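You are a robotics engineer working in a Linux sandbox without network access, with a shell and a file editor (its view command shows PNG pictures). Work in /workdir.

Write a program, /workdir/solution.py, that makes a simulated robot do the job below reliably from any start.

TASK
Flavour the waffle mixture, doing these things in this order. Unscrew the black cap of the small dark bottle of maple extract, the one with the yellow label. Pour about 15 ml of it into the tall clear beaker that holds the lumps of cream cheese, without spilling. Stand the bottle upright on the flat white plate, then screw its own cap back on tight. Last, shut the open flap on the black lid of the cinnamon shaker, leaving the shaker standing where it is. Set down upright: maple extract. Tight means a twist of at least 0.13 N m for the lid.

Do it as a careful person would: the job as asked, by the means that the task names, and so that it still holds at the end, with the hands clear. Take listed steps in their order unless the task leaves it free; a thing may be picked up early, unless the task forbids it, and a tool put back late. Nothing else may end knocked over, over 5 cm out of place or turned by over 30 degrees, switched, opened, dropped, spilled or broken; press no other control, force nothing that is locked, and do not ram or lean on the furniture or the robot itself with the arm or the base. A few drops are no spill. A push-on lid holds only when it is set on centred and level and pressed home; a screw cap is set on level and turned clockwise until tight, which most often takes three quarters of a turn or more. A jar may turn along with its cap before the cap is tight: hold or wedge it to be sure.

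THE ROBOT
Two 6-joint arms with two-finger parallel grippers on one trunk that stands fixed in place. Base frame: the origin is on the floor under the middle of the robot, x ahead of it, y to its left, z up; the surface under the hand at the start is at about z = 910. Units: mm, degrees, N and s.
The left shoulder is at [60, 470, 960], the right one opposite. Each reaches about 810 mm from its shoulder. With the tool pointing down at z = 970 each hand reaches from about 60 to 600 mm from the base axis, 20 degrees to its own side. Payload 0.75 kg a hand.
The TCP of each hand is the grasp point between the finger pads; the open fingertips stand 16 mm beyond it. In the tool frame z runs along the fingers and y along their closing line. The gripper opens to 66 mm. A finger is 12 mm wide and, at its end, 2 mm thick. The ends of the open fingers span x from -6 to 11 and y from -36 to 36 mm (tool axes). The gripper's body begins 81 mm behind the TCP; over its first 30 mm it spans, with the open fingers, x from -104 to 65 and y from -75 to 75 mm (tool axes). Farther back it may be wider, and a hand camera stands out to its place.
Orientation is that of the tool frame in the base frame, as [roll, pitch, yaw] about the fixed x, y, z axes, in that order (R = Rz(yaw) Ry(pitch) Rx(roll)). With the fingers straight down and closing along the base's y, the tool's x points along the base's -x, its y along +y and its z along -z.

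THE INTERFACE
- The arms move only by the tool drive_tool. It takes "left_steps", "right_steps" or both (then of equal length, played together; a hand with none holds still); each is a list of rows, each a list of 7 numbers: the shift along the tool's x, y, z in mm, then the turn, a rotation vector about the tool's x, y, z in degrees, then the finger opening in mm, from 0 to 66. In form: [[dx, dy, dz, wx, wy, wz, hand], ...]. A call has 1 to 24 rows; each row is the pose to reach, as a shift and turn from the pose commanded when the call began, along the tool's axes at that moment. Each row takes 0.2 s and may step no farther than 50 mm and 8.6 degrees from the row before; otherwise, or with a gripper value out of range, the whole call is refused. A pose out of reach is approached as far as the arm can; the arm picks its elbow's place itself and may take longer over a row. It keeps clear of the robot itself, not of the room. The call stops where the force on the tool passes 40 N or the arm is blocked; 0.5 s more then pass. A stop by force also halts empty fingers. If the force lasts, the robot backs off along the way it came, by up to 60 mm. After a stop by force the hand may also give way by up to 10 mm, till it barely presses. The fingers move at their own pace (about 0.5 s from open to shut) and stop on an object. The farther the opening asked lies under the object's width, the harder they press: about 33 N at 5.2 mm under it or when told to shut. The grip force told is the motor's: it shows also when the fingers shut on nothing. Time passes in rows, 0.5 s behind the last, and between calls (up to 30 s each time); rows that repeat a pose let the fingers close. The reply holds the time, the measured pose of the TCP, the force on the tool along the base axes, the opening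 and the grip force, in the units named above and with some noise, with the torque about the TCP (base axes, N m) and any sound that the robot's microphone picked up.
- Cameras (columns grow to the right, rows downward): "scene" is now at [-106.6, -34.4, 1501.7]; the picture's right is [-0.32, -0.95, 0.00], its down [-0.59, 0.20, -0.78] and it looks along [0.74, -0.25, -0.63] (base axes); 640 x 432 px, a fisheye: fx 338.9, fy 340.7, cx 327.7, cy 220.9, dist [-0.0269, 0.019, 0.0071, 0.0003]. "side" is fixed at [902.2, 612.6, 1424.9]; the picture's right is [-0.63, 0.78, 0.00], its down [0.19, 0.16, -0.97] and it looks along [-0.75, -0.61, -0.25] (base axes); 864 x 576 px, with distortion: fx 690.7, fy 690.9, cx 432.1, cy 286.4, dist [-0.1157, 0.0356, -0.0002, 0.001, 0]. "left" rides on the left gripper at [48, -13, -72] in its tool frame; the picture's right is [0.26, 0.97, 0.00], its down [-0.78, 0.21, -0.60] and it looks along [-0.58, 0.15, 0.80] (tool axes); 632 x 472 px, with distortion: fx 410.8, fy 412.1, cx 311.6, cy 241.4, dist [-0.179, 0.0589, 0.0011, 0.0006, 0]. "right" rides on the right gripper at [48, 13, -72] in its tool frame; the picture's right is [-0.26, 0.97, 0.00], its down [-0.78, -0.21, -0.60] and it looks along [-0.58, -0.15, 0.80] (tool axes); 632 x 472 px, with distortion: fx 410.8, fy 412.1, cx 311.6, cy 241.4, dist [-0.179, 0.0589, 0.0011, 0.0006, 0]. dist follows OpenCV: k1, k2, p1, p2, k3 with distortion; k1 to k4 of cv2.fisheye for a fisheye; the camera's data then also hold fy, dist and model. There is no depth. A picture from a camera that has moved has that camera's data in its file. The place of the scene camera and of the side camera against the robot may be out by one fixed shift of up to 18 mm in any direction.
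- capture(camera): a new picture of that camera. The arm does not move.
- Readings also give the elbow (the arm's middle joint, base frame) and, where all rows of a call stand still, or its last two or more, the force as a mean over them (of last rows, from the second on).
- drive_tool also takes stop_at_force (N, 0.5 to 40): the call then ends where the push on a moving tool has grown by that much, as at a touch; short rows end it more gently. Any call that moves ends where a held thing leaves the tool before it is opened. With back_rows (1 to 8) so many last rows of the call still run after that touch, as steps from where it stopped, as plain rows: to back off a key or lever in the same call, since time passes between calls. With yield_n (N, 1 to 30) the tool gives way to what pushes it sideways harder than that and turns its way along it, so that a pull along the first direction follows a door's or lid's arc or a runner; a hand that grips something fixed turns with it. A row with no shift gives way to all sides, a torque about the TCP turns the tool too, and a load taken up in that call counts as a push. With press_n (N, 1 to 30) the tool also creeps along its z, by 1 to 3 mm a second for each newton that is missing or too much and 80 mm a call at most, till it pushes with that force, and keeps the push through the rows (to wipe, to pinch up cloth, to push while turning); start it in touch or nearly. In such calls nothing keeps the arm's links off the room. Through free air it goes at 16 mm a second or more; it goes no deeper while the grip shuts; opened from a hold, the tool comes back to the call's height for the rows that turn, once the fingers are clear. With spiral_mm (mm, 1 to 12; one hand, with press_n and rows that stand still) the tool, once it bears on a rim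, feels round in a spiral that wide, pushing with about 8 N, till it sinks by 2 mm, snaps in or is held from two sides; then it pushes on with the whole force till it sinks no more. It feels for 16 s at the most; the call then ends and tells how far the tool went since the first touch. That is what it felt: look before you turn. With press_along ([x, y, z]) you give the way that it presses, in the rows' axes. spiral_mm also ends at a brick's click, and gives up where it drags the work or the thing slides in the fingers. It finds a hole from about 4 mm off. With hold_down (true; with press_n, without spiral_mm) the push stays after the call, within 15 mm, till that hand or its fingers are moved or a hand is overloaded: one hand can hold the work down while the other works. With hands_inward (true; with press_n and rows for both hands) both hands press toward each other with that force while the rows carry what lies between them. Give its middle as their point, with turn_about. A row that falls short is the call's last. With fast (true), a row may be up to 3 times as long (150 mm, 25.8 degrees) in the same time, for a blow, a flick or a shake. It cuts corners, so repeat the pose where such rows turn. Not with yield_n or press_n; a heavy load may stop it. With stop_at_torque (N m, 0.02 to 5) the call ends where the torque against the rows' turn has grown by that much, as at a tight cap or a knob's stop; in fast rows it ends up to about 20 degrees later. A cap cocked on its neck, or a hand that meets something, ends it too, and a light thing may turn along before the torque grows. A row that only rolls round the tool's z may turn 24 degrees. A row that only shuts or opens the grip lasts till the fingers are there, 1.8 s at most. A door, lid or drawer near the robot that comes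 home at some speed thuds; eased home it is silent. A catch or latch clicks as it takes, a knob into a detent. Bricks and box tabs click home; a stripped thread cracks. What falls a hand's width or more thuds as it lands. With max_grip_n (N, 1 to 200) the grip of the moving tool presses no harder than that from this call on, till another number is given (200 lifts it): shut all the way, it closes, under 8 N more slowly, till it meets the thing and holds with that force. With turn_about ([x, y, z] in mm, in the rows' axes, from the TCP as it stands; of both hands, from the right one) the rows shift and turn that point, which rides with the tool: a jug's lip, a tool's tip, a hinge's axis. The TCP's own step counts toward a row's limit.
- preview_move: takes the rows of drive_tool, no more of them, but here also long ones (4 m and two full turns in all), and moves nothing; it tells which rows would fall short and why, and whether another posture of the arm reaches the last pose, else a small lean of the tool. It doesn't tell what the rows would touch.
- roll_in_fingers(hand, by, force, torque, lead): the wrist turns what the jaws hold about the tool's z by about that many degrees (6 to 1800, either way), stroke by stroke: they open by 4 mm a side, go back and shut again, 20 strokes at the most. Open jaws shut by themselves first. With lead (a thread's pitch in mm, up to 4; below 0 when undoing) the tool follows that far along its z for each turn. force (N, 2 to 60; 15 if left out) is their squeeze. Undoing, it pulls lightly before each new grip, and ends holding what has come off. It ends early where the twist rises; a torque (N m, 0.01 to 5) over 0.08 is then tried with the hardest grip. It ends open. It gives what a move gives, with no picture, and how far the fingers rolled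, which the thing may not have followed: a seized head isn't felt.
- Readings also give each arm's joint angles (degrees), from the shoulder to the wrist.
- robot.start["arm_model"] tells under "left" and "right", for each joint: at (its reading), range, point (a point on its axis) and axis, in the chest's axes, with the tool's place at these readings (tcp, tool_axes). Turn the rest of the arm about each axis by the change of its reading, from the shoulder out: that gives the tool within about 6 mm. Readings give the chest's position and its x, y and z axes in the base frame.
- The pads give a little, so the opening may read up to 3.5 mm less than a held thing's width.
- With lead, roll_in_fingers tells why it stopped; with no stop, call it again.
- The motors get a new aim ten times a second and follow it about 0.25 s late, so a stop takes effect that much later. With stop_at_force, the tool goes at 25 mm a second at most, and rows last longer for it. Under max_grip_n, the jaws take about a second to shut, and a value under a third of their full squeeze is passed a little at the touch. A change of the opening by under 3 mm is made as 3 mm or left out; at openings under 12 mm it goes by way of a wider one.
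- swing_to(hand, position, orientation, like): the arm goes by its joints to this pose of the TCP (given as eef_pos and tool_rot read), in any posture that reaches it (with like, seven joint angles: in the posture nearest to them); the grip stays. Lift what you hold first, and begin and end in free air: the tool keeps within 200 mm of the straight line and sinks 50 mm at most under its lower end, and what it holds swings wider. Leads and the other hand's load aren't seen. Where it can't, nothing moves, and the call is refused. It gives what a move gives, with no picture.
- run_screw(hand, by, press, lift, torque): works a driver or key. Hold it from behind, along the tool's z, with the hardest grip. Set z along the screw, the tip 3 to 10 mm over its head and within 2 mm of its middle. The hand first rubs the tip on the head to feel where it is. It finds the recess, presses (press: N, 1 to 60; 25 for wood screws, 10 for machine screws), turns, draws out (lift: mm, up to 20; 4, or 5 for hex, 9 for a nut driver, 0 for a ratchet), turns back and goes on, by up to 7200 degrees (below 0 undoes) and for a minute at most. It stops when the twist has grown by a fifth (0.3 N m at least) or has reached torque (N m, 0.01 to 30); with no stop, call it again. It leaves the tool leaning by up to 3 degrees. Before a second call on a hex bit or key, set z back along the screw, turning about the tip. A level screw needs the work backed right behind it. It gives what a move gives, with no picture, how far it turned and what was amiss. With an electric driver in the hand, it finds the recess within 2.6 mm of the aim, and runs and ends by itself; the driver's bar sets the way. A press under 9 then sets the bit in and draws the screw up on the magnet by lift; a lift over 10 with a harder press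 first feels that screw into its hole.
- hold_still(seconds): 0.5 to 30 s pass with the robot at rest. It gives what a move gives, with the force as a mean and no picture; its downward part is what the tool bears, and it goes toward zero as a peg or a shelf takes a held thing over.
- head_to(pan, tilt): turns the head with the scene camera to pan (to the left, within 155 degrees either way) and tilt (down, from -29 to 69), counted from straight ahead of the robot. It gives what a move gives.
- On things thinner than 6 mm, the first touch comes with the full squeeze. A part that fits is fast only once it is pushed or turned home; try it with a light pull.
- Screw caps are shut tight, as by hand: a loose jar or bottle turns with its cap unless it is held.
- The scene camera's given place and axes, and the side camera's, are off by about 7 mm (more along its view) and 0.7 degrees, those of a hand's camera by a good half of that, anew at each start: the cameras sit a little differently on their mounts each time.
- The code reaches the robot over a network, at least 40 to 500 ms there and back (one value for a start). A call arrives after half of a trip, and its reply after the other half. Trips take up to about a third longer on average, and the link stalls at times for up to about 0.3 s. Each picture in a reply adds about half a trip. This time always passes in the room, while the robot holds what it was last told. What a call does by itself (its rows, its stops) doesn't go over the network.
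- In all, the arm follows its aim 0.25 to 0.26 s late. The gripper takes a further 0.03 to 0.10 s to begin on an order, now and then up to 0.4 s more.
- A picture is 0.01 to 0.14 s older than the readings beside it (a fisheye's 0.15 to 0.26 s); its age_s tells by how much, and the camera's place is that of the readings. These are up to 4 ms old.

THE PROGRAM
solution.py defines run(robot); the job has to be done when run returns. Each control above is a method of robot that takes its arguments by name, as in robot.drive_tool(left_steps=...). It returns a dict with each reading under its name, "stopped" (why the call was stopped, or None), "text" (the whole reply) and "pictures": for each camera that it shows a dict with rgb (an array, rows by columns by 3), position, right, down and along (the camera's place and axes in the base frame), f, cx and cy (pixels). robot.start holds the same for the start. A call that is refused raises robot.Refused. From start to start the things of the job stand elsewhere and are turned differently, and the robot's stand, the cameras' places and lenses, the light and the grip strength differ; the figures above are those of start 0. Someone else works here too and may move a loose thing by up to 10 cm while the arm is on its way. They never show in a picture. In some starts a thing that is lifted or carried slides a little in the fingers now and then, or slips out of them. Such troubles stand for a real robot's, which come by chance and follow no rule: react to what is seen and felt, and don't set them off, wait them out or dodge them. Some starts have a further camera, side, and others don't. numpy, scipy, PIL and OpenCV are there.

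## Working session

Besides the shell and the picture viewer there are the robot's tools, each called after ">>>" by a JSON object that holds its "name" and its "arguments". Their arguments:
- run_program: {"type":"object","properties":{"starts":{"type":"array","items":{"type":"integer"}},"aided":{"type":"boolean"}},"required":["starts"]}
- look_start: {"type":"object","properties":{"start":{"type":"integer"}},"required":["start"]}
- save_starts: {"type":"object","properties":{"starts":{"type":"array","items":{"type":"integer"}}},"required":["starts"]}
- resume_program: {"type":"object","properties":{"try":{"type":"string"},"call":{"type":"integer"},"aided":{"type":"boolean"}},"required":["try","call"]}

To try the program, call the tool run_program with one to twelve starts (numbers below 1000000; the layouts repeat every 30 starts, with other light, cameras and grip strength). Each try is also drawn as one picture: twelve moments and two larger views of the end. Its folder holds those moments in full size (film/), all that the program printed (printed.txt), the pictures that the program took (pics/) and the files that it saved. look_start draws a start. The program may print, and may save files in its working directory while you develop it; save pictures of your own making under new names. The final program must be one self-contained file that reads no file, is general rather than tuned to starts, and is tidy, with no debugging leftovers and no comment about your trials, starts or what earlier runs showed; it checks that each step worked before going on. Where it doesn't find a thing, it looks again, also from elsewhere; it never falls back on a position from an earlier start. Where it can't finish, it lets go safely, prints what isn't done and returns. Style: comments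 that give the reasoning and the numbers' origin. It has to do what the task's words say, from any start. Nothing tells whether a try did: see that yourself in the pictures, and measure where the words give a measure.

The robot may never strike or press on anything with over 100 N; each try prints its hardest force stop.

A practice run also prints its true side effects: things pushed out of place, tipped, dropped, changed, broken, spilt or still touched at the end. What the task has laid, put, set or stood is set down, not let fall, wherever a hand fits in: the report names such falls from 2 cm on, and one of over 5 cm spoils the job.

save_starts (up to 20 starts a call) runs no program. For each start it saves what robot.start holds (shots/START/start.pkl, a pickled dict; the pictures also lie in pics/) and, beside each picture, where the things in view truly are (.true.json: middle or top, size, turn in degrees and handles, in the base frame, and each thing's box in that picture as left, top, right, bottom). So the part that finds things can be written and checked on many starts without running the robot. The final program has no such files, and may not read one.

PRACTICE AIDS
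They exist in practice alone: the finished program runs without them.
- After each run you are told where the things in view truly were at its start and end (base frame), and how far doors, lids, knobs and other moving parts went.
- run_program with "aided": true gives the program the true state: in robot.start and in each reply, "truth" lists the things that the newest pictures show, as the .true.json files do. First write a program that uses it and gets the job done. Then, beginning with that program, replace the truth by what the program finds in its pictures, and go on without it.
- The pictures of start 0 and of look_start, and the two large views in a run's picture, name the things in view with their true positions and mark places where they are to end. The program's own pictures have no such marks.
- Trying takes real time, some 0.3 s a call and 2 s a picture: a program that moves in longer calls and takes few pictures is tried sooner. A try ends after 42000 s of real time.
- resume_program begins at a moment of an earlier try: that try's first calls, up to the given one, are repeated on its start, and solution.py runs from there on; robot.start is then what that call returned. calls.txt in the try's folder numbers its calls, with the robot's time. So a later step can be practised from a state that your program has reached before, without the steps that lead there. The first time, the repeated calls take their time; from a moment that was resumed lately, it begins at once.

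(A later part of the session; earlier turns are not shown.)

>>> {"name": "run_program", "arguments": {"starts": [20,21,22,23,24,25,26,27,28,29], "aided": false}}

```text
start 20: the program ran to its end; ended at 388 s after 314 calls; force stops 0; side effects: none; picture: runs/071_start20/film.png
truly, at the start (base frame, mm): maple extract bottle middle [415.0, -137.0, 955.0], turned 50.0 degrees; mixing beaker middle [383.0, 33.0, 1005.0], turned 106.0 degrees; side plate middle [354.0, -367.0, 920.0], turned -158.0 degrees; cinnamon shaker flap middle [379.0, 180.0, 1055.0], turned to 88.0 degrees (shut 0.0, open 110.0); tongs middle [514.0, -431.0, 925.0], turned -90.0 degrees; cinnamon shaker cap middle [380.0, 180.0, 1029.0], turned -90.0 degrees; cereal bowl middle [564.0, 377.0, 962.0], turned -90.0 degrees; cinnamon shaker middle [380.0, 180.0, 972.0], turned -90.0 degrees; lid middle [415.0, -137.0, 995.0], turned 50.0 degrees; stick blender middle [575.0, -341.0, 940.0], turned -90.0 degrees; blender button middle [575.0, -232.0, 969.0], slid to -0.0 (shut 0.0, open 3.0)
truly, at the end (base frame, mm): maple extract bottle middle [360.0, -364.0, 962.0], turned -176.0 degrees; mixing beaker middle [383.0, 33.0, 1005.0], turned 106.0 degrees; side plate middle [354.0, -367.0, 920.0], turned -158.0 degrees; cinnamon shaker flap middle [366.0, 180.0, 1041.0], turned to -0.0 degrees (shut 0.0, open 110.0); lid middle [360.0, -364.0, 1002.0], turned -117.0 degrees; cinnamon shaker cap middle [380.0, 180.0, 1029.0], turned -90.0 degrees; tongs middle [514.0, -431.0, 925.0], turned -90.0 degrees; cereal bowl middle [564.0, 377.0, 962.0], turned -90.0 degrees; cinnamon shaker middle [380.0, 180.0, 972.0], turned -90.0 degrees; stick blender middle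 [575.0, -341.0, 940.0], turned -90.0 degrees; blender button middle [575.0, -232.0, 969.0], slid to -0.0 (shut 0.0, open 3.0)
truly, parts that move: cinnamon shaker flap turns from 0 (shut) to 110 (open) degrees: 88 at the start, -0 to 88 on the way, -0 at the end; blender button slides from 0 (shut) to 3 (open) mm: -0 at the start, -0 to -0 on the way, -0 at the end; left gadget drawer slides from 0 (shut) to 360 (open) mm: 0 at the start, 0 to 0 on the way, 0 at the end; cutlery drawer slides from 0 (shut) to 360 (open) mm: 0 at the start, 0 to 0 on the way, 0 at the end; right gadget drawer slides from 0 (shut) to 360 (open) mm: 0 at the start, 0 to 0 on the way, 0 at the end

start 21: the program ran to its end; ended at 385 s after 291 calls; force stops 0; side effects: none; picture: runs/071_start21/film.png
truly, at the start (base frame, mm): maple extract bottle middle [415.0, -130.0, 955.0], turned -16.0 degrees; mixing beaker middle [433.0, 71.0, 1005.0], turned 98.0 degrees; side plate middle [402.0, -390.0, 920.0], turned -146.0 degrees; cinnamon shaker flap middle [429.0, 180.0, 1055.0], turned to 88.0 degrees (shut 0.0, open 110.0); cinnamon shaker cap middle [430.0, 180.0, 1029.0], turned -90.0 degrees; tongs middle [564.0, -431.0, 925.0], turned -90.0 degrees; cinnamon shaker middle [430.0, 180.0, 972.0], turned -90.0 degrees; cereal bowl middle [614.0, 377.0, 962.0], turned -90.0 degrees; lid middle [415.0, -130.0, 995.0], turned -16.0 degrees; stick blender middle [625.0, -341.0, 940.0], turned -90.0 degrees
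truly, at the end (base frame, mm): maple extract bottle middle [401.0, -383.0, 962.0], turned 120.0 degrees; mixing beaker middle [433.0, 71.0, 1005.0], turned 98.0 degrees; side plate middle [402.0, -390.0, 920.0], turned -146.0 degrees; cinnamon shaker flap middle [416.0, 180.0, 1041.0], turned to -0.0 degrees (shut 0.0, open 110.0); lid middle [401.0, -383.0, 1002.0], turned 179.0 degrees; cinnamon shaker cap middle [430.0, 180.0, 1029.0], turned -90.0 degrees; tongs middle [564.0, -431.0, 925.0], turned -90.0 degrees; cinnamon shaker middle [430.0, 180.0, 972.0], turned -90.0 degrees; cereal bowl middle [614.0, 377.0, 962.0], turned -90.0 degrees; stick blender middle [625.0, -341.0, 940.0], turned -90.0 degrees
truly, parts that move: cinnamon shaker flap turns from 0 (shut) to 110 (open) degrees: 88 at the start, -0 to 88 on the way, -0 at the end; left gadget drawer slides from 0 (shut) to 360 (open) mm: 0 at the start, 0 to 0 on the way, 0 at the end; blender button slides from 0 (shut) to 3 (open) mm: -0 at the start, -0 to -0 on the way, -0 at the end; right gadget drawer slides from 0 (shut) to 360 (open) mm: 0 at the start, 0 to 0 on the way, 0 at the end; cutlery drawer slides from 0 (shut) to 360 (open) mm: 0 at the start, 0 to 0 on the way, 0 at the end

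start 22: the program ran to its end; ended at 521 s after 357 calls; force stops 0; side effects: none; picture: runs/071_start22/film.png
truly, at the start (base frame, mm): maple extract bottle middle [346.0, -81.0, 955.0], turned -95.0 degrees; mixing beaker middle [339.0, 51.0, 1005.0], turned -153.0 degrees; side plate middle [335.0, -372.0, 920.0], turned -49.0 degrees; cinnamon shaker flap middle [379.0, 180.0, 1055.0], turned to 88.0 degrees (shut 0.0, open 110.0); tongs middle [514.0, -431.0, 925.0], turned -90.0 degrees; cinnamon shaker cap middle [380.0, 180.0, 1029.0], turned -90.0 degrees; cereal bowl middle [564.0, 377.0, 962.0], turned -90.0 degrees; cinnamon shaker middle [380.0, 180.0, 972.0], turned -90.0 degrees; stick blender middle [575.0, -341.0, 940.0], turned -90.0 degrees; blender button middle [575.0, -232.0, 969.0], slid to -0.0 (shut 0.0, open 3.0); lid middle [346.0, -81.0, 995.0], turned -95.0 degrees; cream cheese slice middle [332.0, 64.0, 971.0]
truly, at the end (base frame, mm): maple extract bottle middle [333.0, -369.0, 962.0], turned 38.0 degrees; mixing beaker middle [339.0, 51.0, 1005.0], turned -153.0 degrees; side plate middle [335.0, -372.0, 920.0], turned -49.0 degrees; cinnamon shaker flap middle [366.0, 180.0, 1041.0], turned to -0.0 degrees (shut 0.0, open 110.0); lid middle [333.0, -369.0, 1002.0], turned 101.0 degrees; tongs middle [514.0, -431.0, 925.0], turned -90.0 degrees; cinnamon shaker cap middle [380.0, 180.0, 1029.0], turned -90.0 degrees; cereal bowl middle [564.0, 377.0, 962.0], turned -90.0 degrees; cinnamon shaker middle [380.0, 180.0, 972.0], turned -90.0 degrees; stick blender middle [575.0, -341.0, 940.0], turned -90.0 degrees; blender button middle [575.0, -232.0, 969.0], slid to -0.0 (shut 0.0, open 3.0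)
truly, parts that move: cinnamon shaker flap turns from 0 (shut) to 110 (open) degrees: 88 at the start, -0 to 88 on the way, -0 at the end; blender button slides from 0 (shut) to 3 (open) mm: -0 at the start, -0 to -0 on the way, -0 at the end; left gadget drawer slides from 0 (shut) to 360 (open) mm: 0 at the start, 0 to 0 on the way, 0 at the end; cutlery drawer slides from 0 (shut) to 360 (open) mm: 0 at the start, 0 to 0 on the way, 0 at the end; right gadget drawer slides from 0 (shut) to 360 (open) mm: 0 at the start, 0 to 0 on the way, 0 at the end; cane syrup bottle flip lid turns from 0 (shut) to 150 (open) degrees: -0 at the start, -0 to -0 on the way, -0 at the end

start 23: the program ran to its end; ended at 425 s after 357 calls; force stops 0; side effects: none; picture: runs/071_start23/film.png
truly, at the start (base frame, mm): maple extract bottle middle [395.0, -147.0, 955.0], turned 108.0 degrees; mixing beaker middle [382.0, 47.0, 1005.0], turned -60.0 degrees; side plate middle [334.0, -384.0, 920.0], turned 163.0 degrees; cinnamon shaker flap middle [379.0, 180.0, 1055.0], turned to 88.0 degrees (shut 0.0, open 110.0); tongs middle [514.0, -431.0, 925.0], turned -90.0 degrees; cinnamon shaker cap middle [380.0, 180.0, 1029.0], turned -90.0 degrees; cereal bowl middle [564.0, 377.0, 962.0], turned -90.0 degrees; cinnamon shaker middle [380.0, 180.0, 972.0], turned -90.0 degrees; lid middle [395.0, -147.0, 995.0], turned 108.0 degrees; stick blender middle [575.0, -341.0, 940.0], turned -90.0 degrees; blender button middle [575.0, -232.0, 969.0], slid to -0.0 (shut 0.0, open 3.0)
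truly, at the end (base frame, mm): maple extract bottle middle [335.0, -375.0, 962.0], turned -118.0 degrees; mixing beaker middle [382.0, 47.0, 1005.0], turned -60.0 degrees; side plate middle [334.0, -384.0, 920.0], turned 163.0 degrees; cinnamon shaker flap middle [366.0, 180.0, 1041.0], turned to -0.0 degrees (shut 0.0, open 110.0); lid middle [335.0, -375.0, 1002.0], turned -52.0 degrees; cinnamon shaker cap middle [380.0, 180.0, 1029.0], turned -90.0 degrees; tongs middle [514.0, -431.0, 925.0], turned -90.0 degrees; cereal bowl middle [564.0, 377.0, 962.0], turned -90.0 degrees; cinnamon shaker middle [380.0, 180.0, 972.0], turned -90.0 degrees; stick blender middle [575.0, -341.0, 940.0], turned -90.0 degrees; blender button middle [575.0, -232.0, 969.0], slid to -0.0 (shut 0.0, open 3.0)
truly, parts that move: cinnamon shaker flap turns from 0 (shut) to 110 (open) degrees: 88 at the start, -0 to 88 on the way, -0 at the end; blender button slides from 0 (shut) to 3 (open) mm: -0 at the start, -0 to -0 on the way, -0 at the end; left gadget drawer slides from 0 (shut) to 360 (open) mm: 0 at the start, 0 to 0 on the way, 0 at the end; right gadget drawer slides from 0 (shut) to 360 (open) mm: 0 at the start, 0 to 0 on the way, 0 at the end; cutlery drawer slides from 0 (shut) to 360 (open) mm: 0 at the start, 0 to 0 on the way, 0 at the end

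start 24: the program ran to its end; ended at 543 s after 431 calls; force stops 13, the hardest at 40 N; side effects: side plate was pushed out of place; picture: runs/071_start24/film.png
truly, at the start (base frame, mm): maple extract bottle middle [479.0, -46.0, 955.0], turned -179.0 degrees; mixing beaker middle [529.0, 135.0, 1005.0], turned -67.0 degrees; side plate middle [552.0, -226.0, 920.0], turned 43.0 degrees; cinnamon shaker flap middle [579.0, 280.0, 1055.0], turned to 88.0 degrees (shut 0.0, open 110.0); cinnamon shaker cap middle [580.0, 280.0, 1029.0], turned -90.0 degrees; cinnamon shaker middle [580.0, 280.0, 972.0], turned -90.0 degrees; cream cheese slice middle [515.0, 130.0, 971.0]
truly, at the end (base frame, mm): maple extract bottle middle [516.0, -249.0, 962.0], turned 146.0 degrees; mixing beaker middle [529.0, 135.0, 1005.0], turned -67.0 degrees; side plate middle [489.0, -218.0, 920.0], turned 151.0 degrees; cinnamon shaker flap middle [579.0, 280.0, 1055.0], turned to 88.0 degrees (shut 0.0, open 110.0); lid middle [516.0, -249.0, 1002.0], turned -151.0 degrees; cinnamon shaker cap middle [580.0, 280.0, 1029.0], turned -90.0 degrees; cinnamon shaker middle [580.0, 280.0, 972.0], turned -90.0 degrees; cream cheese slice middle [515.0, 130.0, 971.0]
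truly, parts that move: cinnamon shaker flap turns from 0 (shut) to 110 (open) degrees: 88 at the start, 88 to 88 on the way, 88 at the end; blender button slides from 0 (shut) to 3 (open) mm: -0 at the start, -0 to -0 on the way, -0 at the end; left gadget drawer slides from 0 (shut) to 360 (open) mm: 0 at the start, 0 to 0 on the way, 0 at the end; cutlery drawer slides from 0 (shut) to 360 (open) mm: 0 at the start, 0 to 0 on the way, 0 at the end; right gadget drawer slides from 0 (shut) to 360 (open) mm: 0 at the start, 0 to 0 on the way, 0 at the end
Not done: screw the cap on tight: the cap does not tighten.
Not done: shut the shaker's flap.

start 25: the program ran to its end; ended at 146 s after 87 calls; force stops 0; side effects: none; picture: runs/071_start25/film.png
truly, at the start (base frame, mm): maple extract bottle middle [535.0, 8.0, 955.0], turned -65.0 degrees; mixing beaker middle [442.0, 131.0, 1005.0], turned -52.0 degrees; side plate middle [421.0, -250.0, 920.0], turned 94.0 degrees; cinnamon shaker flap middle [429.0, 330.0, 1055.0], turned to 88.0 degrees (shut 0.0, open 110.0); cinnamon shaker cap middle [430.0, 330.0, 1029.0], turned -90.0 degrees; cinnamon shaker middle [430.0, 330.0, 972.0], turned -90.0 degrees; cereal bowl middle [614.0, 527.0, 962.0], turned -90.0 degrees; blender beater disc middle [625.0, -367.0, 940.0], turned to -0.0 degrees (shut 0.0, open 360.0); tongs middle [564.0, -281.0, 925.0], turned -90.0 degrees; cream cheese slice middle [431.0, 122.0, 971.0]; cream cheese lump middle [440.0, 134.0, 939.0]
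truly, at the end (base frame, mm): maple extract bottle middle [447.0, -475.0, 955.0], turned -105.0 degrees; mixing beaker middle [442.0, 131.0, 1005.0], turned -52.0 degrees; side plate middle [421.0, -250.0, 920.0], turned 94.0 degrees; cinnamon shaker flap middle [429.0, 330.0, 1055.0], turned to 88.0 degrees (shut 0.0, open 110.0); lid middle [447.0, -475.0, 995.0], turned -105.0 degrees; cinnamon shaker cap middle [430.0, 330.0, 1029.0], turned -90.0 degrees; cinnamon shaker middle [430.0, 330.0, 972.0], turned -90.0 degrees; cereal bowl middle [614.0, 527.0, 962.0], turned -90.0 degrees; blender beater disc middle [625.0, -367.0, 940.0], turned to -0.0 degrees (shut 0.0, open 360.0); tongs middle [564.0, -281.0, 925.0], turned -90.0 degrees; cream cheese slice middle [431.0, 122.0, 971.0]; cream cheese lump middle [440.0, 134.0, 939.0]
truly, parts that move: cinnamon shaker flap turns from 0 (shut) to 110 (open) degrees: 88 at the start, 88 to 88 on the way, 88 at the end; blender beater disc turns from 0 (shut) to 360 (open) degrees: -0 at the start, -0 to -0 on the way, -0 at the end; blender button slides from 0 (shut) to 3 (open) mm: -0 at the start, -0 to -0 on the way, -0 at the end; left gadget drawer slides from 0 (shut) to 360 (open) mm: 0 at the start, 0 to 0 on the way, 0 at the end; right gadget drawer slides from 0 (shut) to 360 (open) mm: 0 at the start, 0 to 0 on the way, 0 at the end
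Not done: unscrew the cap: the left hand cannot see the bottle.
Not done: pour 15 ml into the beaker.
Not done: stand the bottle on the plate.
Not done: screw the cap on tight.
Not done: shut the shaker's flap.

start 26: the program ran to its end; ended at 535 s after 378 calls; force stops 2, the hardest at 40 N; side effects: none; picture: runs/071_start26/film.png
truly, at the start (base frame, mm): maple extract bottle middle [415.0, -32.0, 955.0], turned 69.0 degrees; mixing beaker middle [407.0, 105.0, 1005.0], turned -35.0 degrees; side plate middle [384.0, -303.0, 920.0], turned -109.0 degrees; cinnamon shaker flap middle [429.0, 230.0, 1055.0], turned to 88.0 degrees (shut 0.0, open 110.0); cinnamon shaker cap middle [430.0, 230.0, 1029.0], turned -90.0 degrees; cinnamon shaker middle [430.0, 230.0, 972.0], turned -90.0 degrees; tongs middle [564.0, -381.0, 925.0], turned -90.0 degrees; cereal bowl middle [614.0, 427.0, 962.0], turned -90.0 degrees; cream cheese slice middle [399.0, 93.0, 971.0]; cream cheese lump middle [404.0, 107.0, 939.0]
truly, at the end (base frame, mm): maple extract bottle middle [384.0, -305.0, 962.0], turned 61.0 degrees; mixing beaker middle [407.0, 105.0, 1005.0], turned -35.0 degrees; side plate middle [384.0, -303.0, 920.0], turned -109.0 degrees; cinnamon shaker flap middle [416.0, 230.0, 1041.0], turned to -0.0 degrees (shut 0.0, open 110.0); lid middle [384.0, -305.0, 1002.0], turned 128.0 degrees; cinnamon shaker cap middle [430.0, 230.0, 1029.0], turned -90.0 degrees; cinnamon shaker middle [430.0, 230.0, 972.0], turned -90.0 degrees; cereal bowl middle [614.0, 427.0, 962.0], turned -90.0 degrees; tongs middle [564.0, -381.0, 925.0], turned -90.0 degrees; cream cheese slice middle [399.0, 93.0, 971.0]; cream cheese lump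 middle [404.0, 107.0, 939.0]
truly, parts that move: cinnamon shaker flap turns from 0 (shut) to 110 (open) degrees: 88 at the start, -0 to 88 on the way, -0 at the end; blender button slides from 0 (shut) to 3 (open) mm: -0 at the start, -0 to -0 on the way, -0 at the end; left gadget drawer slides from 0 (shut) to 360 (open) mm: 0 at the start, 0 to 0 on the way, 0 at the end; cutlery drawer slides from 0 (shut) to 360 (open) mm: 0 at the start, 0 to 0 on the way, 0 at the end; right gadget drawer slides from 0 (shut) to 360 (open) mm: 0 at the start, 0 to 0 on the way, 0 at the end

start 27: the program ran to its end; ended at 472 s after 350 calls; force stops 0; side effects: none; picture: runs/071_start27/film.png
truly, at the start (base frame, mm): maple extract bottle middle [390.0, -70.0, 955.0], turned 139.0 degrees; mixing beaker middle [399.0, 64.0, 1005.0], turned 97.0 degrees; side plate middle [330.0, -260.0, 920.0], turned -145.0 degrees; cinnamon shaker flap middle [379.0, 180.0, 1055.0], turned to 88.0 degrees (shut 0.0, open 110.0); tongs middle [514.0, -431.0, 925.0], turned -90.0 degrees; cinnamon shaker cap middle [380.0, 180.0, 1029.0], turned -90.0 degrees; cereal bowl middle [564.0, 377.0, 962.0], turned -90.0 degrees; cinnamon shaker middle [380.0, 180.0, 972.0], turned -90.0 degrees; stick blender middle [575.0, -341.0, 940.0], turned -90.0 degrees; blender button middle [575.0, -232.0, 969.0], slid to -0.0 (shut 0.0, open 3.0); lid middle [390.0, -70.0, 995.0], turned 139.0 degrees
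truly, at the end (base frame, mm): maple extract bottle middle [330.0, -261.0, 962.0], turned -60.0 degrees; mixing beaker middle [399.0, 64.0, 1005.0], turned 97.0 degrees; side plate middle [330.0, -260.0, 920.0], turned -146.0 degrees; cinnamon shaker flap middle [366.0, 180.0, 1041.0], turned to -0.0 degrees (shut 0.0, open 110.0); lid middle [330.0, -261.0, 1002.0], turned 0.0 degrees; tongs middle [514.0, -431.0, 925.0], turned -90.0 degrees; cinnamon shaker cap middle [380.0, 180.0, 1029.0], turned -90.0 degrees; cereal bowl middle [564.0, 377.0, 962.0], turned -90.0 degrees; cinnamon shaker middle [380.0, 180.0, 972.0], turned -90.0 degrees; stick blender middle [575.0, -341.0, 940.0], turned -90.0 degrees; blender button middle [575.0, -232.0, 969.0], slid to -0.0 (shut 0.0, open 3.0)
truly, parts that move: cinnamon shaker flap turns from 0 (shut) to 110 (open) degrees: 88 at the start, -0 to 88 on the way, -0 at the end; blender button slides from 0 (shut) to 3 (open) mm: -0 at the start, -0 to -0 on the way, -0 at the end; left gadget drawer slides from 0 (shut) to 360 (open) mm: 0 at the start, 0 to 0 on the way, 0 at the end; cutlery drawer slides from 0 (shut) to 360 (open) mm: 0 at the start, 0 to 0 on the way, 0 at the end; right gadget drawer slides from 0 (shut) to 360 (open) mm: 0 at the start, 0 to 0 on the way, 0 at the end

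start 28: the program ran to its end; ended at 462 s after 393 calls; force stops 2, the hardest at 40 N; side effects: none; picture: runs/071_start28/film.png
truly, at the start (base frame, mm): maple extract bottle middle [341.0, -112.0, 955.0], turned 177.0 degrees; mixing beaker middle [403.0, 7.0, 1005.0], turned 89.0 degrees; side plate middle [340.0, -251.0, 920.0], turned -179.0 degrees; cinnamon shaker flap middle [379.0, 130.0, 1055.0], turned to 88.0 degrees (shut 0.0, open 110.0); tongs middle [514.0, -481.0, 925.0], turned -90.0 degrees; cereal bowl middle [564.0, 327.0, 962.0], turned -90.0 degrees; cinnamon shaker cap middle [380.0, 130.0, 1029.0], turned -90.0 degrees; stick blender middle [575.0, -391.0, 940.0], turned -90.0 degrees; blender button middle [575.0, -282.0, 969.0], slid to -0.0 (shut 0.0, open 3.0); lid middle [341.0, -112.0, 995.0], turned 177.0 degrees; cinnamon shaker middle [380.0, 130.0, 972.0], turned -90.0 degrees; left gadget drawer middle [447.0, -343.0, 758.0], slid to 0.0 (shut 0.0, open 360.0)
truly, at the end (base frame, mm): maple extract bottle middle [335.0, -249.0, 962.0], turned 132.0 degrees; mixing beaker middle [403.0, 7.0, 1005.0], turned 89.0 degrees; side plate middle [340.0, -251.0, 920.0], turned -179.0 degrees; cinnamon shaker flap middle [366.0, 130.0, 1041.0], turned to -0.0 degrees (shut 0.0, open 110.0); lid middle [335.0, -249.0, 1002.0], turned -149.0 degrees; tongs middle [514.0, -481.0, 925.0], turned -90.0 degrees; cereal bowl middle [564.0, 327.0, 962.0], turned -90.0 degrees; cinnamon shaker cap middle [380.0, 130.0, 1029.0], turned -90.0 degrees; stick blender middle [575.0, -391.0, 940.0], turned -90.0 degrees; blender button middle [575.0, -282.0, 969.0], slid to -0.0 (shut 0.0, open 3.0); cinnamon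 shaker middle [380.0, 130.0, 972.0], turned -90.0 degrees; left gadget drawer middle [447.0, -343.0, 758.0], slid to 0.0 (shut 0.0, open 360.0)
truly, parts that move: cinnamon shaker flap turns from 0 (shut) to 110 (open) degrees: 88 at the start, -0 to 88 on the way, -0 at the end; blender button slides from 0 (shut) to 3 (open) mm: -0 at the start, -0 to -0 on the way, -0 at the end; left gadget drawer slides from 0 (shut) to 360 (open) mm: 0 at the start, 0 to 0 on the way, 0 at the end; cutlery drawer slides from 0 (shut) to 360 (open) mm: 0 at the start, 0 to 0 on the way, 0 at the end; right gadget drawer slides from 0 (shut) to 360 (open) mm: 0 at the start, 0 to 0 on the way, 0 at the end

start 29: the program ran to its end; ended at 445 s after 337 calls; force stops 1, the hardest at 40 N; side effects: none; picture: runs/071_start29/film.png
truly, at the start (base frame, mm): maple extract bottle middle [464.0, -146.0, 955.0], turned -146.0 degrees; mixing beaker middle [345.0, 57.0, 1005.0], turned -170.0 degrees; side plate middle [365.0, -314.0, 920.0], turned 179.0 degrees; cinnamon shaker flap middle [379.0, 180.0, 1055.0], turned to 88.0 degrees (shut 0.0, open 110.0); tongs middle [514.0, -431.0, 925.0], turned -90.0 degrees; cinnamon shaker cap middle [380.0, 180.0, 1029.0], turned -90.0 degrees; cereal bowl middle [564.0, 377.0, 962.0], turned -90.0 degrees; cinnamon shaker middle [380.0, 180.0, 972.0], turned -90.0 degrees; lid middle [464.0, -146.0, 995.0], turned -146.0 degrees; stick blender middle [575.0, -341.0, 940.0], turned -90.0 degrees; blender button middle [575.0, -232.0, 969.0], slid to -0.0 (shut 0.0, open 3.0); cream cheese slice middle [343.0, 72.0, 971.0]
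truly, at the end (base frame, mm): maple extract bottle middle [365.0, -311.0, 962.0], turned -77.0 degrees; mixing beaker middle [345.0, 57.0, 1005.0], turned -170.0 degrees; side plate middle [365.0, -314.0, 920.0], turned 179.0 degrees; cinnamon shaker flap middle [366.0, 180.0, 1041.0], turned to -0.0 degrees (shut 0.0, open 110.0); lid middle [365.0, -311.0, 1002.0], turned -14.0 degrees; cinnamon shaker cap middle [380.0, 180.0, 1029.0], turned -90.0 degrees; tongs middle [514.0, -431.0, 925.0], turned -90.0 degrees; cereal bowl middle [564.0, 377.0, 962.0], turned -90.0 degrees; cinnamon shaker middle [380.0, 180.0, 972.0], turned -90.0 degrees; stick blender middle [575.0, -341.0, 940.0], turned -90.0 degrees; blender button middle [575.0, -232.0, 969.0], slid to -0.0 (shut 0.0, open 3.0); cream cheese slice middle [343.0, 72.0, 971.0]
truly, parts that move: cinnamon shaker flap turns from 0 (shut) to 110 (open) degrees: 88 at the start, -0 to 88 on the way, -0 at the end; blender button slides from 0 (shut) to 3 (open) mm: -0 at the start, -0 to -0 on the way, -0 at the end; left gadget drawer slides from 0 (shut) to 360 (open) mm: 0 at the start, 0 to 0 on the way, 0 at the end; right gadget drawer slides from 0 (shut) to 360 (open) mm: 0 at the start, 0 to 0 on the way, 0 at the end; cutlery drawer slides from 0 (shut) to 360 (open) mm: 0 at the start, 0 to 0 on the way, 0 at the end
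```

View /workdir/runs/071_start24/film.png

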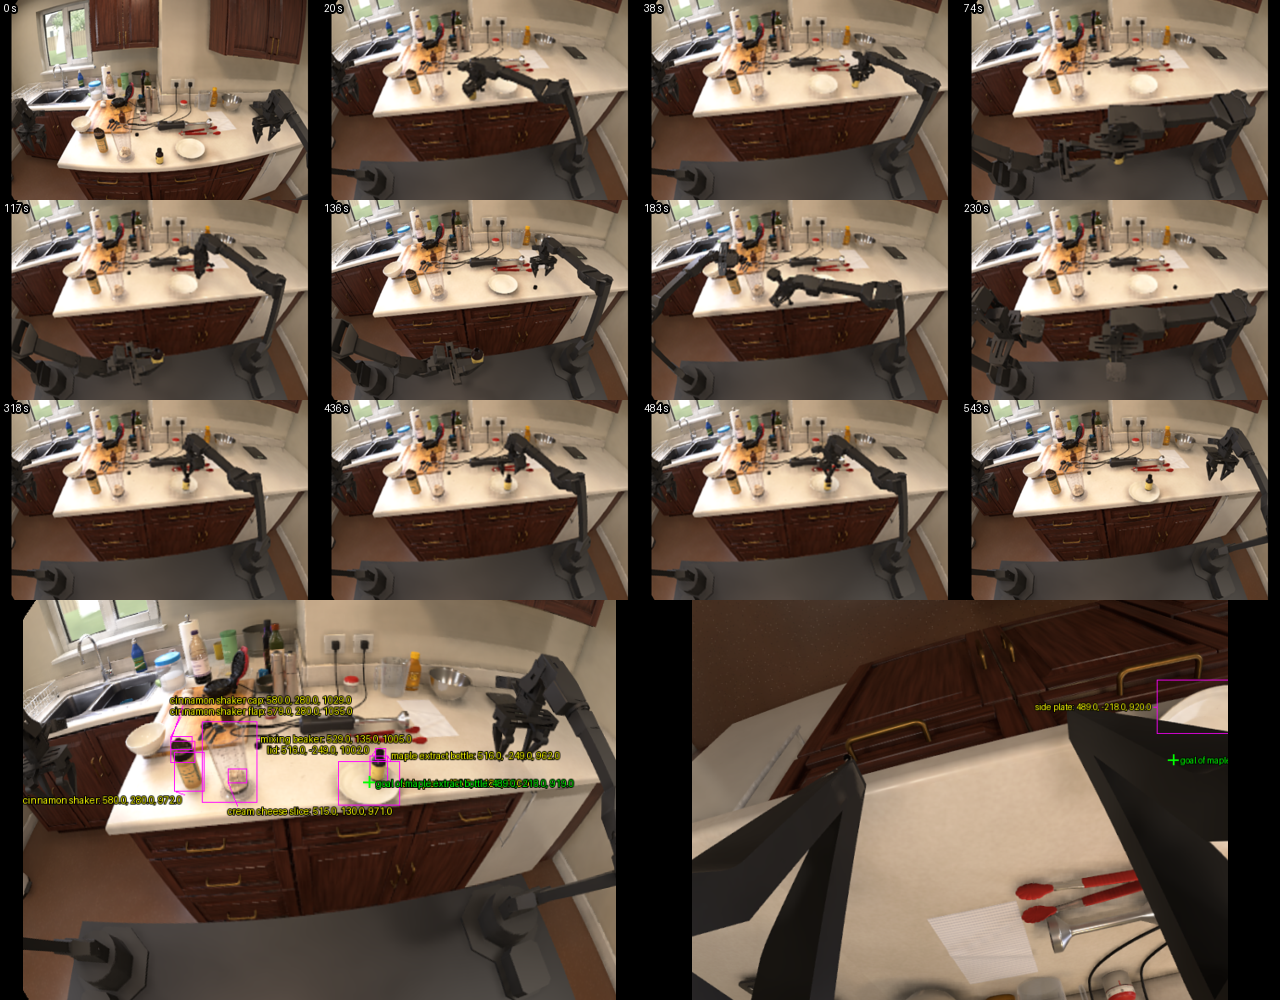

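```bash
cd /workdir; ls runs/071_start24 runs/071_start24/pics | tr '\n' ' '; echo; sed -n '1,3p' runs/071_start24/calls.txt | cut -c1-300; echo; ls runs/071_start25/pics | tr '\n' ' '; cat dev/mont.py
```

```text
runs/071_start24: calls.txt film film.png pics printed.txt solution.py  runs/071_start24/pics: 000_left.json 000_left.png 000_right.json 000_right.png 000_scene.json 000_scene.png 000_side.json 000_side.png 003_scene.json 003_scene.png 004_scene.json 004_scene.png 007_scene.json 007_scene.png 008_right.json 008_right.png 010_scene.json 010_scene.png 011_right.json 011_right.png 013_right.json 013_right.png 017_right.json 017_right.png 021_right.json 021_right.png 026_right.json 026_right.png 029_scene.json 029_scene.png 047_scene.json 047_scene.png 049_scene.json 049_scene.png 050_right.json 050_right.png 052_right.json 052_right.png 054_right.json 054_right.png 059_right.json 059_right.png 063_right.json 063_right.png 067_left.json 067_left.png 070_left.json 070_left.png 073_left.json 073_left.png 080_right.json 080_right.png 094_right.json 094_right.png 097_right.json 097_right.png 107_scene.json 107_scene.png 126_scene.json 126_scene.png 134_scene.json 134_scene.png 136_right.json 136_right.png 139_right.json 139_right.png 141_right.json 141_right.png 145_right.json 145_right.png 147_right.json 147_right.png 149_right.json 149_right.png 151_right.json 151_right.png 153_right.json 153_right.png 155_right.json 155_right.png 158_right.json 158_right.png 160_right.json 160_right.png 162_right.json 162_right.png 164_right.json 164_right.png 166_right.json 166_right.png 168_right.json 168_right.png 170_right.json 170_right.png 173_right.json 173_right.png 175_right.json 175_right.png 180_right.json 180_right.png 192_right.json 192_right.png 198_right.json 198_right.png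 209_right.json 209_right.png 211_scene.json 211_scene.png 212_right.json 212_right.png 230_right.json 230_right.png 233_right.json 233_right.png 237_right.json 237_right.png 241_right.json 241_right.png 244_right.json 244_right.png 251_right.json 251_right.png 256_right.json 256_right.png 257_right.json 257_right.png 285_right.json 285_right.png 292_right.json 292_right.png 312_right.json 312_right.png 332_right.json 332_right.png 339_right.json 339_right.png 357_right.json 357_right.png 364_right.json 364_right.png 383_right.json 383_right.png 391_right.json 391_right.png 411_right.json 411_right.png 417_right.json 417_right.png 437_right.json 437_right.png 442_right.json 442_right.png 451_right.json 451_right.png 
1 1.5 s head_to
2 2.5 s hold_still
3 2.6 s capture

000_left.json 000_left.png 000_right.json 000_right.png 000_scene.json 000_scene.png 000_side.json 000_side.png 003_scene.json 003_scene.png 004_scene.json 004_scene.png 007_scene.json 007_scene.png 008_right.json 008_right.png 010_right.json 010_right.png 014_right.json 014_right.png 020_right.json 020_right.png 025_right.json 025_right.png 028_scene.json 028_scene.png 050_scene.json 050_scene.png 052_scene.json 052_scene.png 053_right.json 053_right.png 057_right.json 057_right.png 060_right.json 060_right.png 065_right.json 065_right.png 069_right.json 069_right.png 073_left.json 073_left.png 077_left.json 077_left.png 087_scene.json 087_scene.png import sys; sys.path.insert(0,'/workdir/dev')
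from tools import *
cam=sys.argv[2] if len(sys.argv)>2 else '*'
cols=int(sys.argv[3]) if len(sys.argv)>3 else 3
sc=float(sys.argv[4]) if len(sys.argv)>4 else .7
ims=[]
for spec in sys.argv[1].split(','):
    a=spec.split('s'); run=glob.glob(f'/workdir/runs/{int(a[0]):03d}_start'+(a[1] if len(a)>1 else '*'))[0]
    fs=pics(run,cam)
    if len(sys.argv)>5: fs=eval('fs['+sys.argv[5]+']') if ':' in sys.argv[5] else [f for f in fs if int(os.path.basename(f).split('_')[0]) in eval('['+sys.argv[5]+']')]
    for f in fs:
        im=load(f)['rgb']; s=sc*632/im.shape[1]
        ims.append(label(cv2.resize(im,None,fx=s,fy=s,interpolation=cv2.INTER_AREA if s<1 else cv2.INTER_CUBIC),spec+' '+os.path.basename(f)[:-4]))
    print(run,len(fs))
montage(ims,cols,'/workdir/m1.png')
```

```bash
cd /workdir; sed -n '205,260p' runs/071_start24/calls.txt | cut -c1-120 | paste - - - | column -t -s$'\t' | cut -c1-170; sed -n '280,460p' runs/071_start24/calls.txt | grep -v "drive_tool$" | cut -c1-160; python3 dev/mont.py 71s24 right 4 0.5 212,230,237,256,285,292,312,339,364,391,417,451
```

```text
280 341.0 s capture
299 369.6 s capture
305 374.4 s capture
322 400.1 s capture
329 405.7 s capture
347 432.6 s capture
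354 438.6 s capture
373 466.6 s capture
379 471.6 s capture
398 500.3 s capture
403 504.2 s capture
411 511.4 s capture
/workdir/runs/071_start24 12bash: column: command not found
```

View /workdir/m1.png

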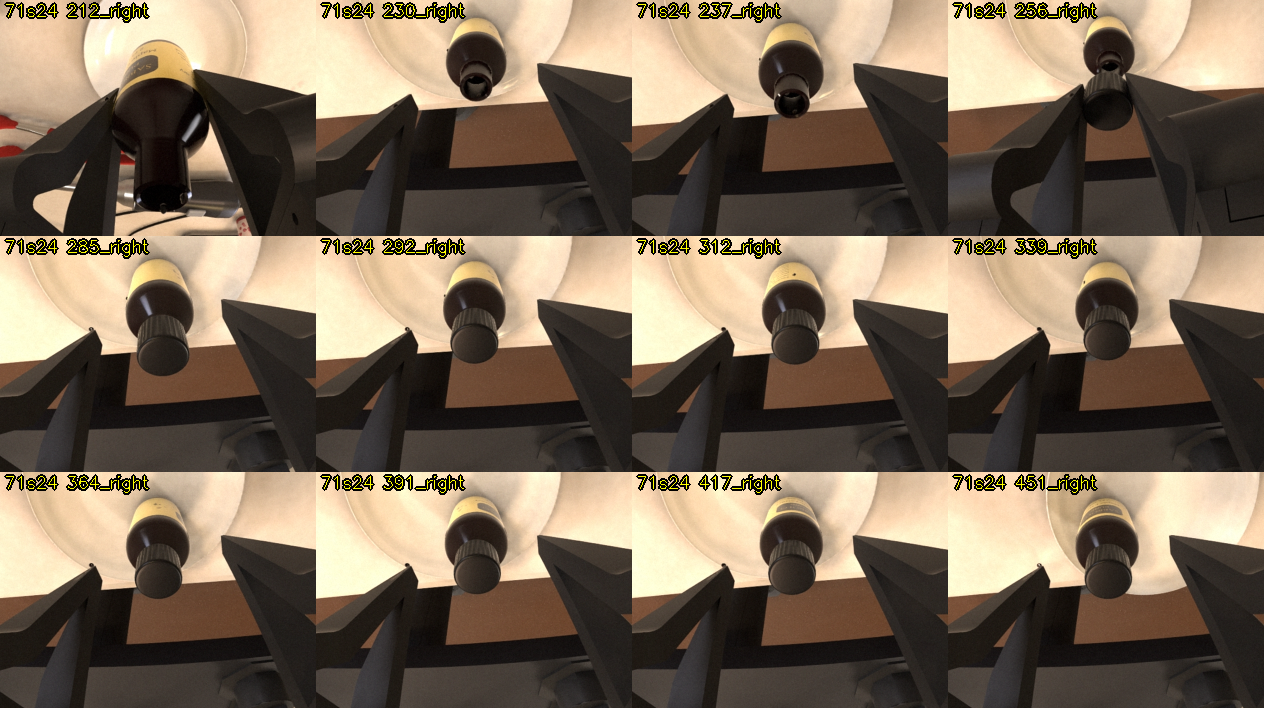

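```bash
cd /workdir; sed -n '55,90p' runs/071_start25/calls.txt | cut -c1-100 | paste - - - ; python3 dev/mont.py 71s25 '*' 3 0.66 57,60,65,69,73,77
```

```text
55 87.0 s drive_tool	56 88.2 s drive_tool	57 88.5 s capture
58 92.3 s drive_tool	59 96.5 s swing_to	60 96.9 s capture
61 101.5 s drive_tool	62 102.5 s drive_tool	63 102.8 s capture
64 104.9 s drive_tool	65 107.3 s drive_tool	66 111.7 s swing_to
67 115.1 s drive_tool	68 121.1 s drive_tool	69 122.3 s drive_tool
70 122.6 s capture	71 125.4 s drive_tool	72 126.4 s drive_tool
73 127.4 s drive_tool	74 128.5 s drive_tool	75 129.5 s drive_tool
76 130.5 s drive_tool	77 131.5 s drive_tool	78 132.5 s drive_tool
79 133.6 s drive_tool	80 134.6 s drive_tool	81 135.7 s drive_tool
82 136.7 s drive_tool	83 139.1 s drive_tool	84 140.6 s drive_tool
85 142.8 s drive_tool	86 144.8 s drive_tool	87 145.8 s drive_tool
/workdir/runs/071_start25 6
```

View /workdir/m1.png

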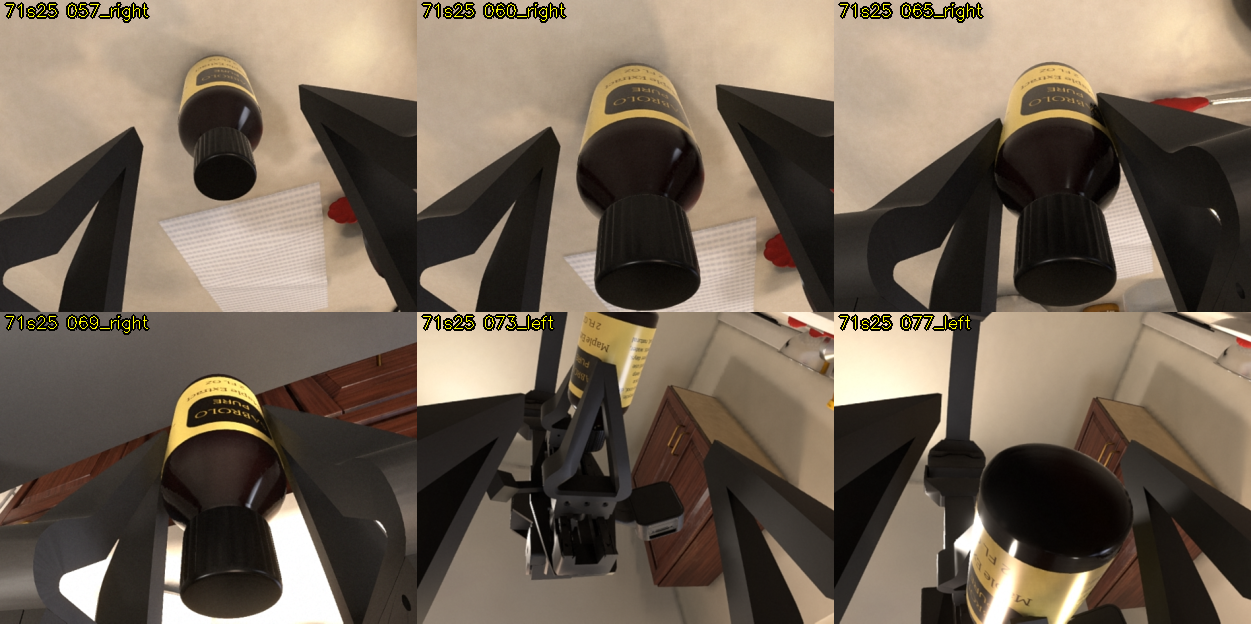

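```bash
cd /workdir; cat dev/tools.py | head -60; cat runs/071_start25/pics/073_left.json; echo; cat runs/071_start25/pics/077_left.json; echo; cat runs/071_start25/pics/069_right.json; cat dev/hooks.py
```

```text
import json,glob,os,cv2,numpy as np,pickle
def load(f):
    f=f[:-4] if f.endswith('.png') else f
    c=json.load(open(f+'.json'))
    for k in ('position','right','down','along','dist'): c[k]=np.array(c[k],float)
    c['rgb']=cv2.imread(f+'.png')[:,:,::-1].copy()
    return c
def proj(c,P):
    P=np.atleast_2d(P)-c['position']; x,y,z=P@c['right'],P@c['down'],P@c['along']
    k=c['dist']
    if c['model']=='fisheye':
        r=np.hypot(x,y); t=np.arctan2(r,z); d=t*(1+k[0]*t**2+k[1]*t**4+k[2]*t**6+k[3]*t**8)/np.maximum(r,1e-9); a,b=x*d,y*d
    else:
        x,y=x/z,y/z; r=x*x+y*y; g=1+k[0]*r+k[1]*r*r+k[4]*r**3
        a=x*g+2*k[2]*x*y+k[3]*(r+2*x*x); b=y*g+k[2]*(r+2*y*y)+2*k[3]*x*y
    return np.stack([c['f']*a+c['cx'],c['fy']*b+c['cy']],-1)
def circle(c,r,n=48):
    t=np.linspace(0,2*np.pi,n); return np.array(c)+r*np.stack([np.cos(t),np.sin(t),0*t],1)
def draw(im,uv,col=(0,255,0),s=1):
    for p in uv:
        if np.all(np.abs(p)<5000): cv2.circle(im,(int(round((p[0]+.5)*s-.5)),int(round((p[1]+.5)*s-.5))),1 if s>1 else 0,col,-1)
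def montage(ims,cols,out='m1.png',scale=1):
    ims=[cv2.resize(i,None,fx=scale,fy=scale,interpolation=cv2.INTER_AREA if scale<1 else cv2.INTER_CUBIC) if scale!=1 else i for i in ims]
    H=max(i.shape[0] for i in ims); W=max(i.shape[1] for i in ims)
    rows=(len(ims)+cols-1)//cols; M=np.zeros((rows*H,cols*W,3),np.uint8)
    for k,i in enumerate(ims): M[k//cols*H:k//cols*H+i.shape[0],k%cols*W:k%cols*W+i.shape[1]]=i
    cv2.imwrite(out,M[:,:,::-1])
def lastrun(k=-1): return sorted(glob.glob('/workdir/runs/*'),key=lambda p:int(os.path.basename(p).split('_')[0]))[k]
def pics(run,cam='*'): return [f for f in sorted(glob.glob(f'{run}/pics/*_{cam}.png'),key=lambda p:int(os.path.basename(p).split('_')[0])) if not os.path.basename(f).startswith('000')]
def label(im,t):
    im=im.copy(); cv2.putText(im,str(t),(4,16),0,.55,(0,0,0),3); cv2.putText(im,str(t),(4,16),0,.55,(255,255,0),1); return im
def truths(s):
    T={}
    for f in glob.glob(f'/workdir/shots/{s}/pics/*.true.json'):
        for t in json.load(open(f))['things']: T[t['name']]=t
    return T
def crop(im,m,hw,size,hh=None):
    hh=hh or hw; s=size/2/hw; o=np.array(m)-[hw,hh]
    return cv2.warpAffine(im,np.array([[s,0,(.5-o[0])*s-.5],[0,s,(.5-o[1])*s-.5]]),(size,int(size*hh/hw)),flags=cv2.INTER_CUBIC),o,s
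def overlay(v,shape,f,size=500,gamma=1,dots=True,pad=10):
    fr=v.frame(f.foot,f.axis); X,N,K=shape.outline(*(fr@(v.eye-f.foot))[::2]); uv,n=v.lay(f.foot+X@fr,N@fr)
    st=v.edges(uv,n,K,1.6); u=np.clip(uv,[-50,-50],[700,520])
    m=(u.max(0)+u.min(0))/2; hw=np.ptp(u,axis=0).max()/2+pad
    im,o,s=crop(((np.asarray(v.camera['rgb'])/255.)**gamma*255).astype(np.uint8),m,hw,size)
    if dots:
        draw(im,(uv-o)[st>.4],(0,255,0),max(s,1.01)); draw(im,(uv-o)[st<=.4],(255,0,0),max(s,1.01)); draw(im,(uv-o)[np.isnan(st)],(0,100,255),max(s,1.01))
    return label(im,'%.2f'%f.score)
def handpose(c,side):
    # tool pose from the camera's nominal mounting
    s=1 if side=='right' else -1
    A=np.array([[-.26*s,.966,0],[-.776,-.208*s,-.596],[-.576,-.154*s,.803]]); U,_,V=np.linalg.svd(A); A=U@V
    R=np.array([c['right'],c['down'],c['along']]).T@A
    return c['position']-R@np.array([48,13*s,-72.]),R
{"position": [81.3, 129.2, 963.3], "right": [0.9616, 0.0975, -0.2566], "down": [0.1454, 0.6116, 0.7776], "along": [0.2327, -0.7851, 0.574], "f": 410.8, "cx": 311.6, "cy": 241.4, "fy": 412.1, "dist": [-0.179, 0.0589, 0.0011, 0.0006, 0], "model": "radial", "age_s": 0.027}
{"position": [85.7, 16.7, 933.7], "right": [0.975, 0.1006, -0.1983], "down": [0.099, 0.6025, 0.792], "along": [0.199, -0.7919, 0.5774], "f": 410.8, "cx": 311.6, "cy": 241.4, "fy": 412.1, "dist": [-0.179, 0.0589, 0.0011, 0.0006, 0], "model": "radial", "age_s": 0.052}
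{"position": [60.2, -14.9, 1102.9], "right": [0.3703, 0.9289, 0.0143], "down": [0.7505, -0.3082, 0.5845], "along": [0.5473, -0.2058, -0.8113], "f": 410.8, "cx": 311.6, "cy": 241.4, "fy": 412.1, "dist": [-0.179, 0.0589, 0.0011, 0.0006, 0], "model": "radial", "age_s": 0.045}
# ======== development harness
FINAL=run
import pickle, base64, time as _time, traceback
np.set_printoptions(precision=1,suppress=True,linewidth=200)
_LOG=open('log.txt','w'); _print=print
def print(*a,**k): _print(*a,file=_LOG,flush=True)
DEV=dict(n=0,truth={},pic=None)
_call=Link.call
def _c(self,name,**kw):
    r=_call(self,name,**kw); DEV['n']+=1
    if 'clock' in r: DEV['t']=r['clock']
    for t in r.get('truth',[]) or []: DEV['truth'][t['name']]=t
    if r.get('stopped'): print('   STOP',DEV['n'],r['stopped'])
    for l in r['text'].split('\n'):
        if (name!='capture' or 'heard' in l) and not l.startswith(('left_','right_','clock','chest','head ','stops so far','stopped in')) and l.strip() and 'joints allow' not in l: print('    >',DEV['n'],l[:200])
    if name=='capture': DEV['pic']=(DEV['n'],kw['camera'])
    if 'clock' in r: CALLS.append((DEV['n'],name,{k:v for k,v in r.items() if k not in('pictures','text','truth')}))
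    return r
CALLS=[]
Link.call=_c
SHAPES={id(v):k for k,v in list(globals().items()) if isinstance(v,Shape)}
FINDS=[]
_find=View.find
def _f(self,shape,centre,reach,*a,**k):
    f=_find(self,shape,centre,reach,*a,**k)
    FINDS.append((DEV['pic'],SHAPES.get(id(shape)),np.array(centre),f.foot,f.axis,f.score))
    if DEV['pic'][1]!='scene' or VERBOSE: print('   find',DEV['pic'],SHAPES.get(id(shape)),'%.2f'%f.score,f.foot,'d',f.foot-centre,'lean',f.axis[:2]*57.3)
    return f
View.find=_f
_al=Arm.look
def _al2(self):
    v=_al(self); LOOKS.append(dict(n=DEV['n'],side=self.side,pos=np.array(v.camera['position']),eye=v.eye,vaxes=v.axes,tcp=self.tcp,axes=self.axes,gap=self.gap,truth=dict(DEV['truth']))); return v
LOOKS=[]
Arm.look=_al2
def tru(*names):
    T=DEV['truth']; out=[]
    for n in names or ('maple extract bottle','lid'):
        if n in T: out.append('%s %s y%s t%s'%(n[:6],T[n]['centre'],T[n].get('yaw'),T[n].get('tilt')))
    if 'lid' in T and 'maple extract bottle' in T: out.append('rel %d'%((T['lid']['yaw']-T['maple extract bottle']['yaw']+180)%360-180))
    return ' | '.join(out)
def show(a,tag=''): print('  ',tag,DEV['n'],a.side,a.tcp,'q',a.joints,'lead',a.order-a.joints,'gap',a.gap,'F',a.read('force'),'T',a.read('wrist_torque')[2])
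_sf=Arm.set_fingers
def _s(self,o): _sf(self,o); show(self,'fingers %d'%o)
Arm.set_fingers=_s
_bd=Arm.bear_down
def _b(self,f,roll=0.):
    r=_bd(self,f,roll)
    if WATCH: self.link.look('scene')
    print('   bear',DEV['n'],f,'F',self.read('force'),'T',self.read('wrist_torque')[2],self.tcp,'q6 %.0f'%self.joints[5],'lean',self.axes[:2,2]*57.3,tru('maple extract bottle') if WATCH else ''); return r
Arm.bear_down=_b
_lo=Arm.lower
def _l(self,*a,**k):
    t=self.tcp
    if WATCH: self.link.look('scene'); print('      before',tru())
    r=_lo(self,*a,**k)
    if WATCH: self.link.look('scene')
    print('   lower',DEV['n'],r,t,'by',self.tcp-t,tru() if WATCH else ''); return r
Arm.lower=_l
def freeze(job):
    def enc(v):
        if isinstance(v,Arm): return ('@arm',v.side)
        if isinstance(v,Found): return ('@found',v.foot,v.axis,v.score)
        if isinstance(v,dict): return {enc(k):enc(x) for k,x in v.items()}
        return v
    return dict(job={k:enc(v) for k,v in job.__dict__.items() if k not in('link','left','right')},
        arms={a.side:{k:enc(v) for k,v in a.__dict__.items() if k!='link'} for a in (job.left,job.right)},last={k:v for k,v in job.link.last.items() if k not in('pictures','truth')},n=DEV['n'])
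def thaw(robot,st):
    job=Job.__new__(Job); job.link=Link(robot)
    if 'clock' not in robot.start: job.link.last=st['last']
    def dec(v):
        if isinstance(v,tuple) and len(v) and isinstance(v[0],str) and v[0]=='@arm': return getattr(job,v[1])
        if isinstance(v,tuple) and len(v) and isinstance(v[0],str) and v[0]=='@found': return Found(*v[1:])
        if isinstance(v,dict): return {dec(k):dec(x) for k,x in v.items()}
        return v
    for s,d in st['arms'].items():
        a=Arm.__new__(Arm); a.__dict__.update({k:dec(v) for k,v in d.items()}); a.link=job.link; setattr(job,s,a)
    job.__dict__.update({k:dec(v) for k,v in st['job'].items()}); DEV['n']=st['n']
    return job
def run(robot):
    job=thaw(robot,pickle.loads(base64.b64decode(STATE))) if STATE else Job(robot)
    try:
        for name in PLAN:
            t=_time.time()
            (getattr(job,name) if hasattr(job,name) else lambda: globals()[name](job))()
            print('==',name,'call',DEV['n'],'t',DEV.get('t'),'real %d'%(_time.time()-t),tru())
            pickle.dump(freeze(job),open('state_%s.pkl'%name,'wb'))
    except Exception:
        print("FAIL",name,[(f.name,f.lineno) for f in traceback.extract_tb(__import__("sys").exc_info()[2])][1:],traceback.format_exc().split("\n")[-2]); _print(traceback.format_exc()[-80:]); show(job.left); show(job.right)
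        for c in ('scene','left','right'): job.link.look(c)
    pickle.dump((CALLS,FINDS),open('log.pkl','wb')); pickle.dump(LOOKS,open('looks.pkl','wb'))
```

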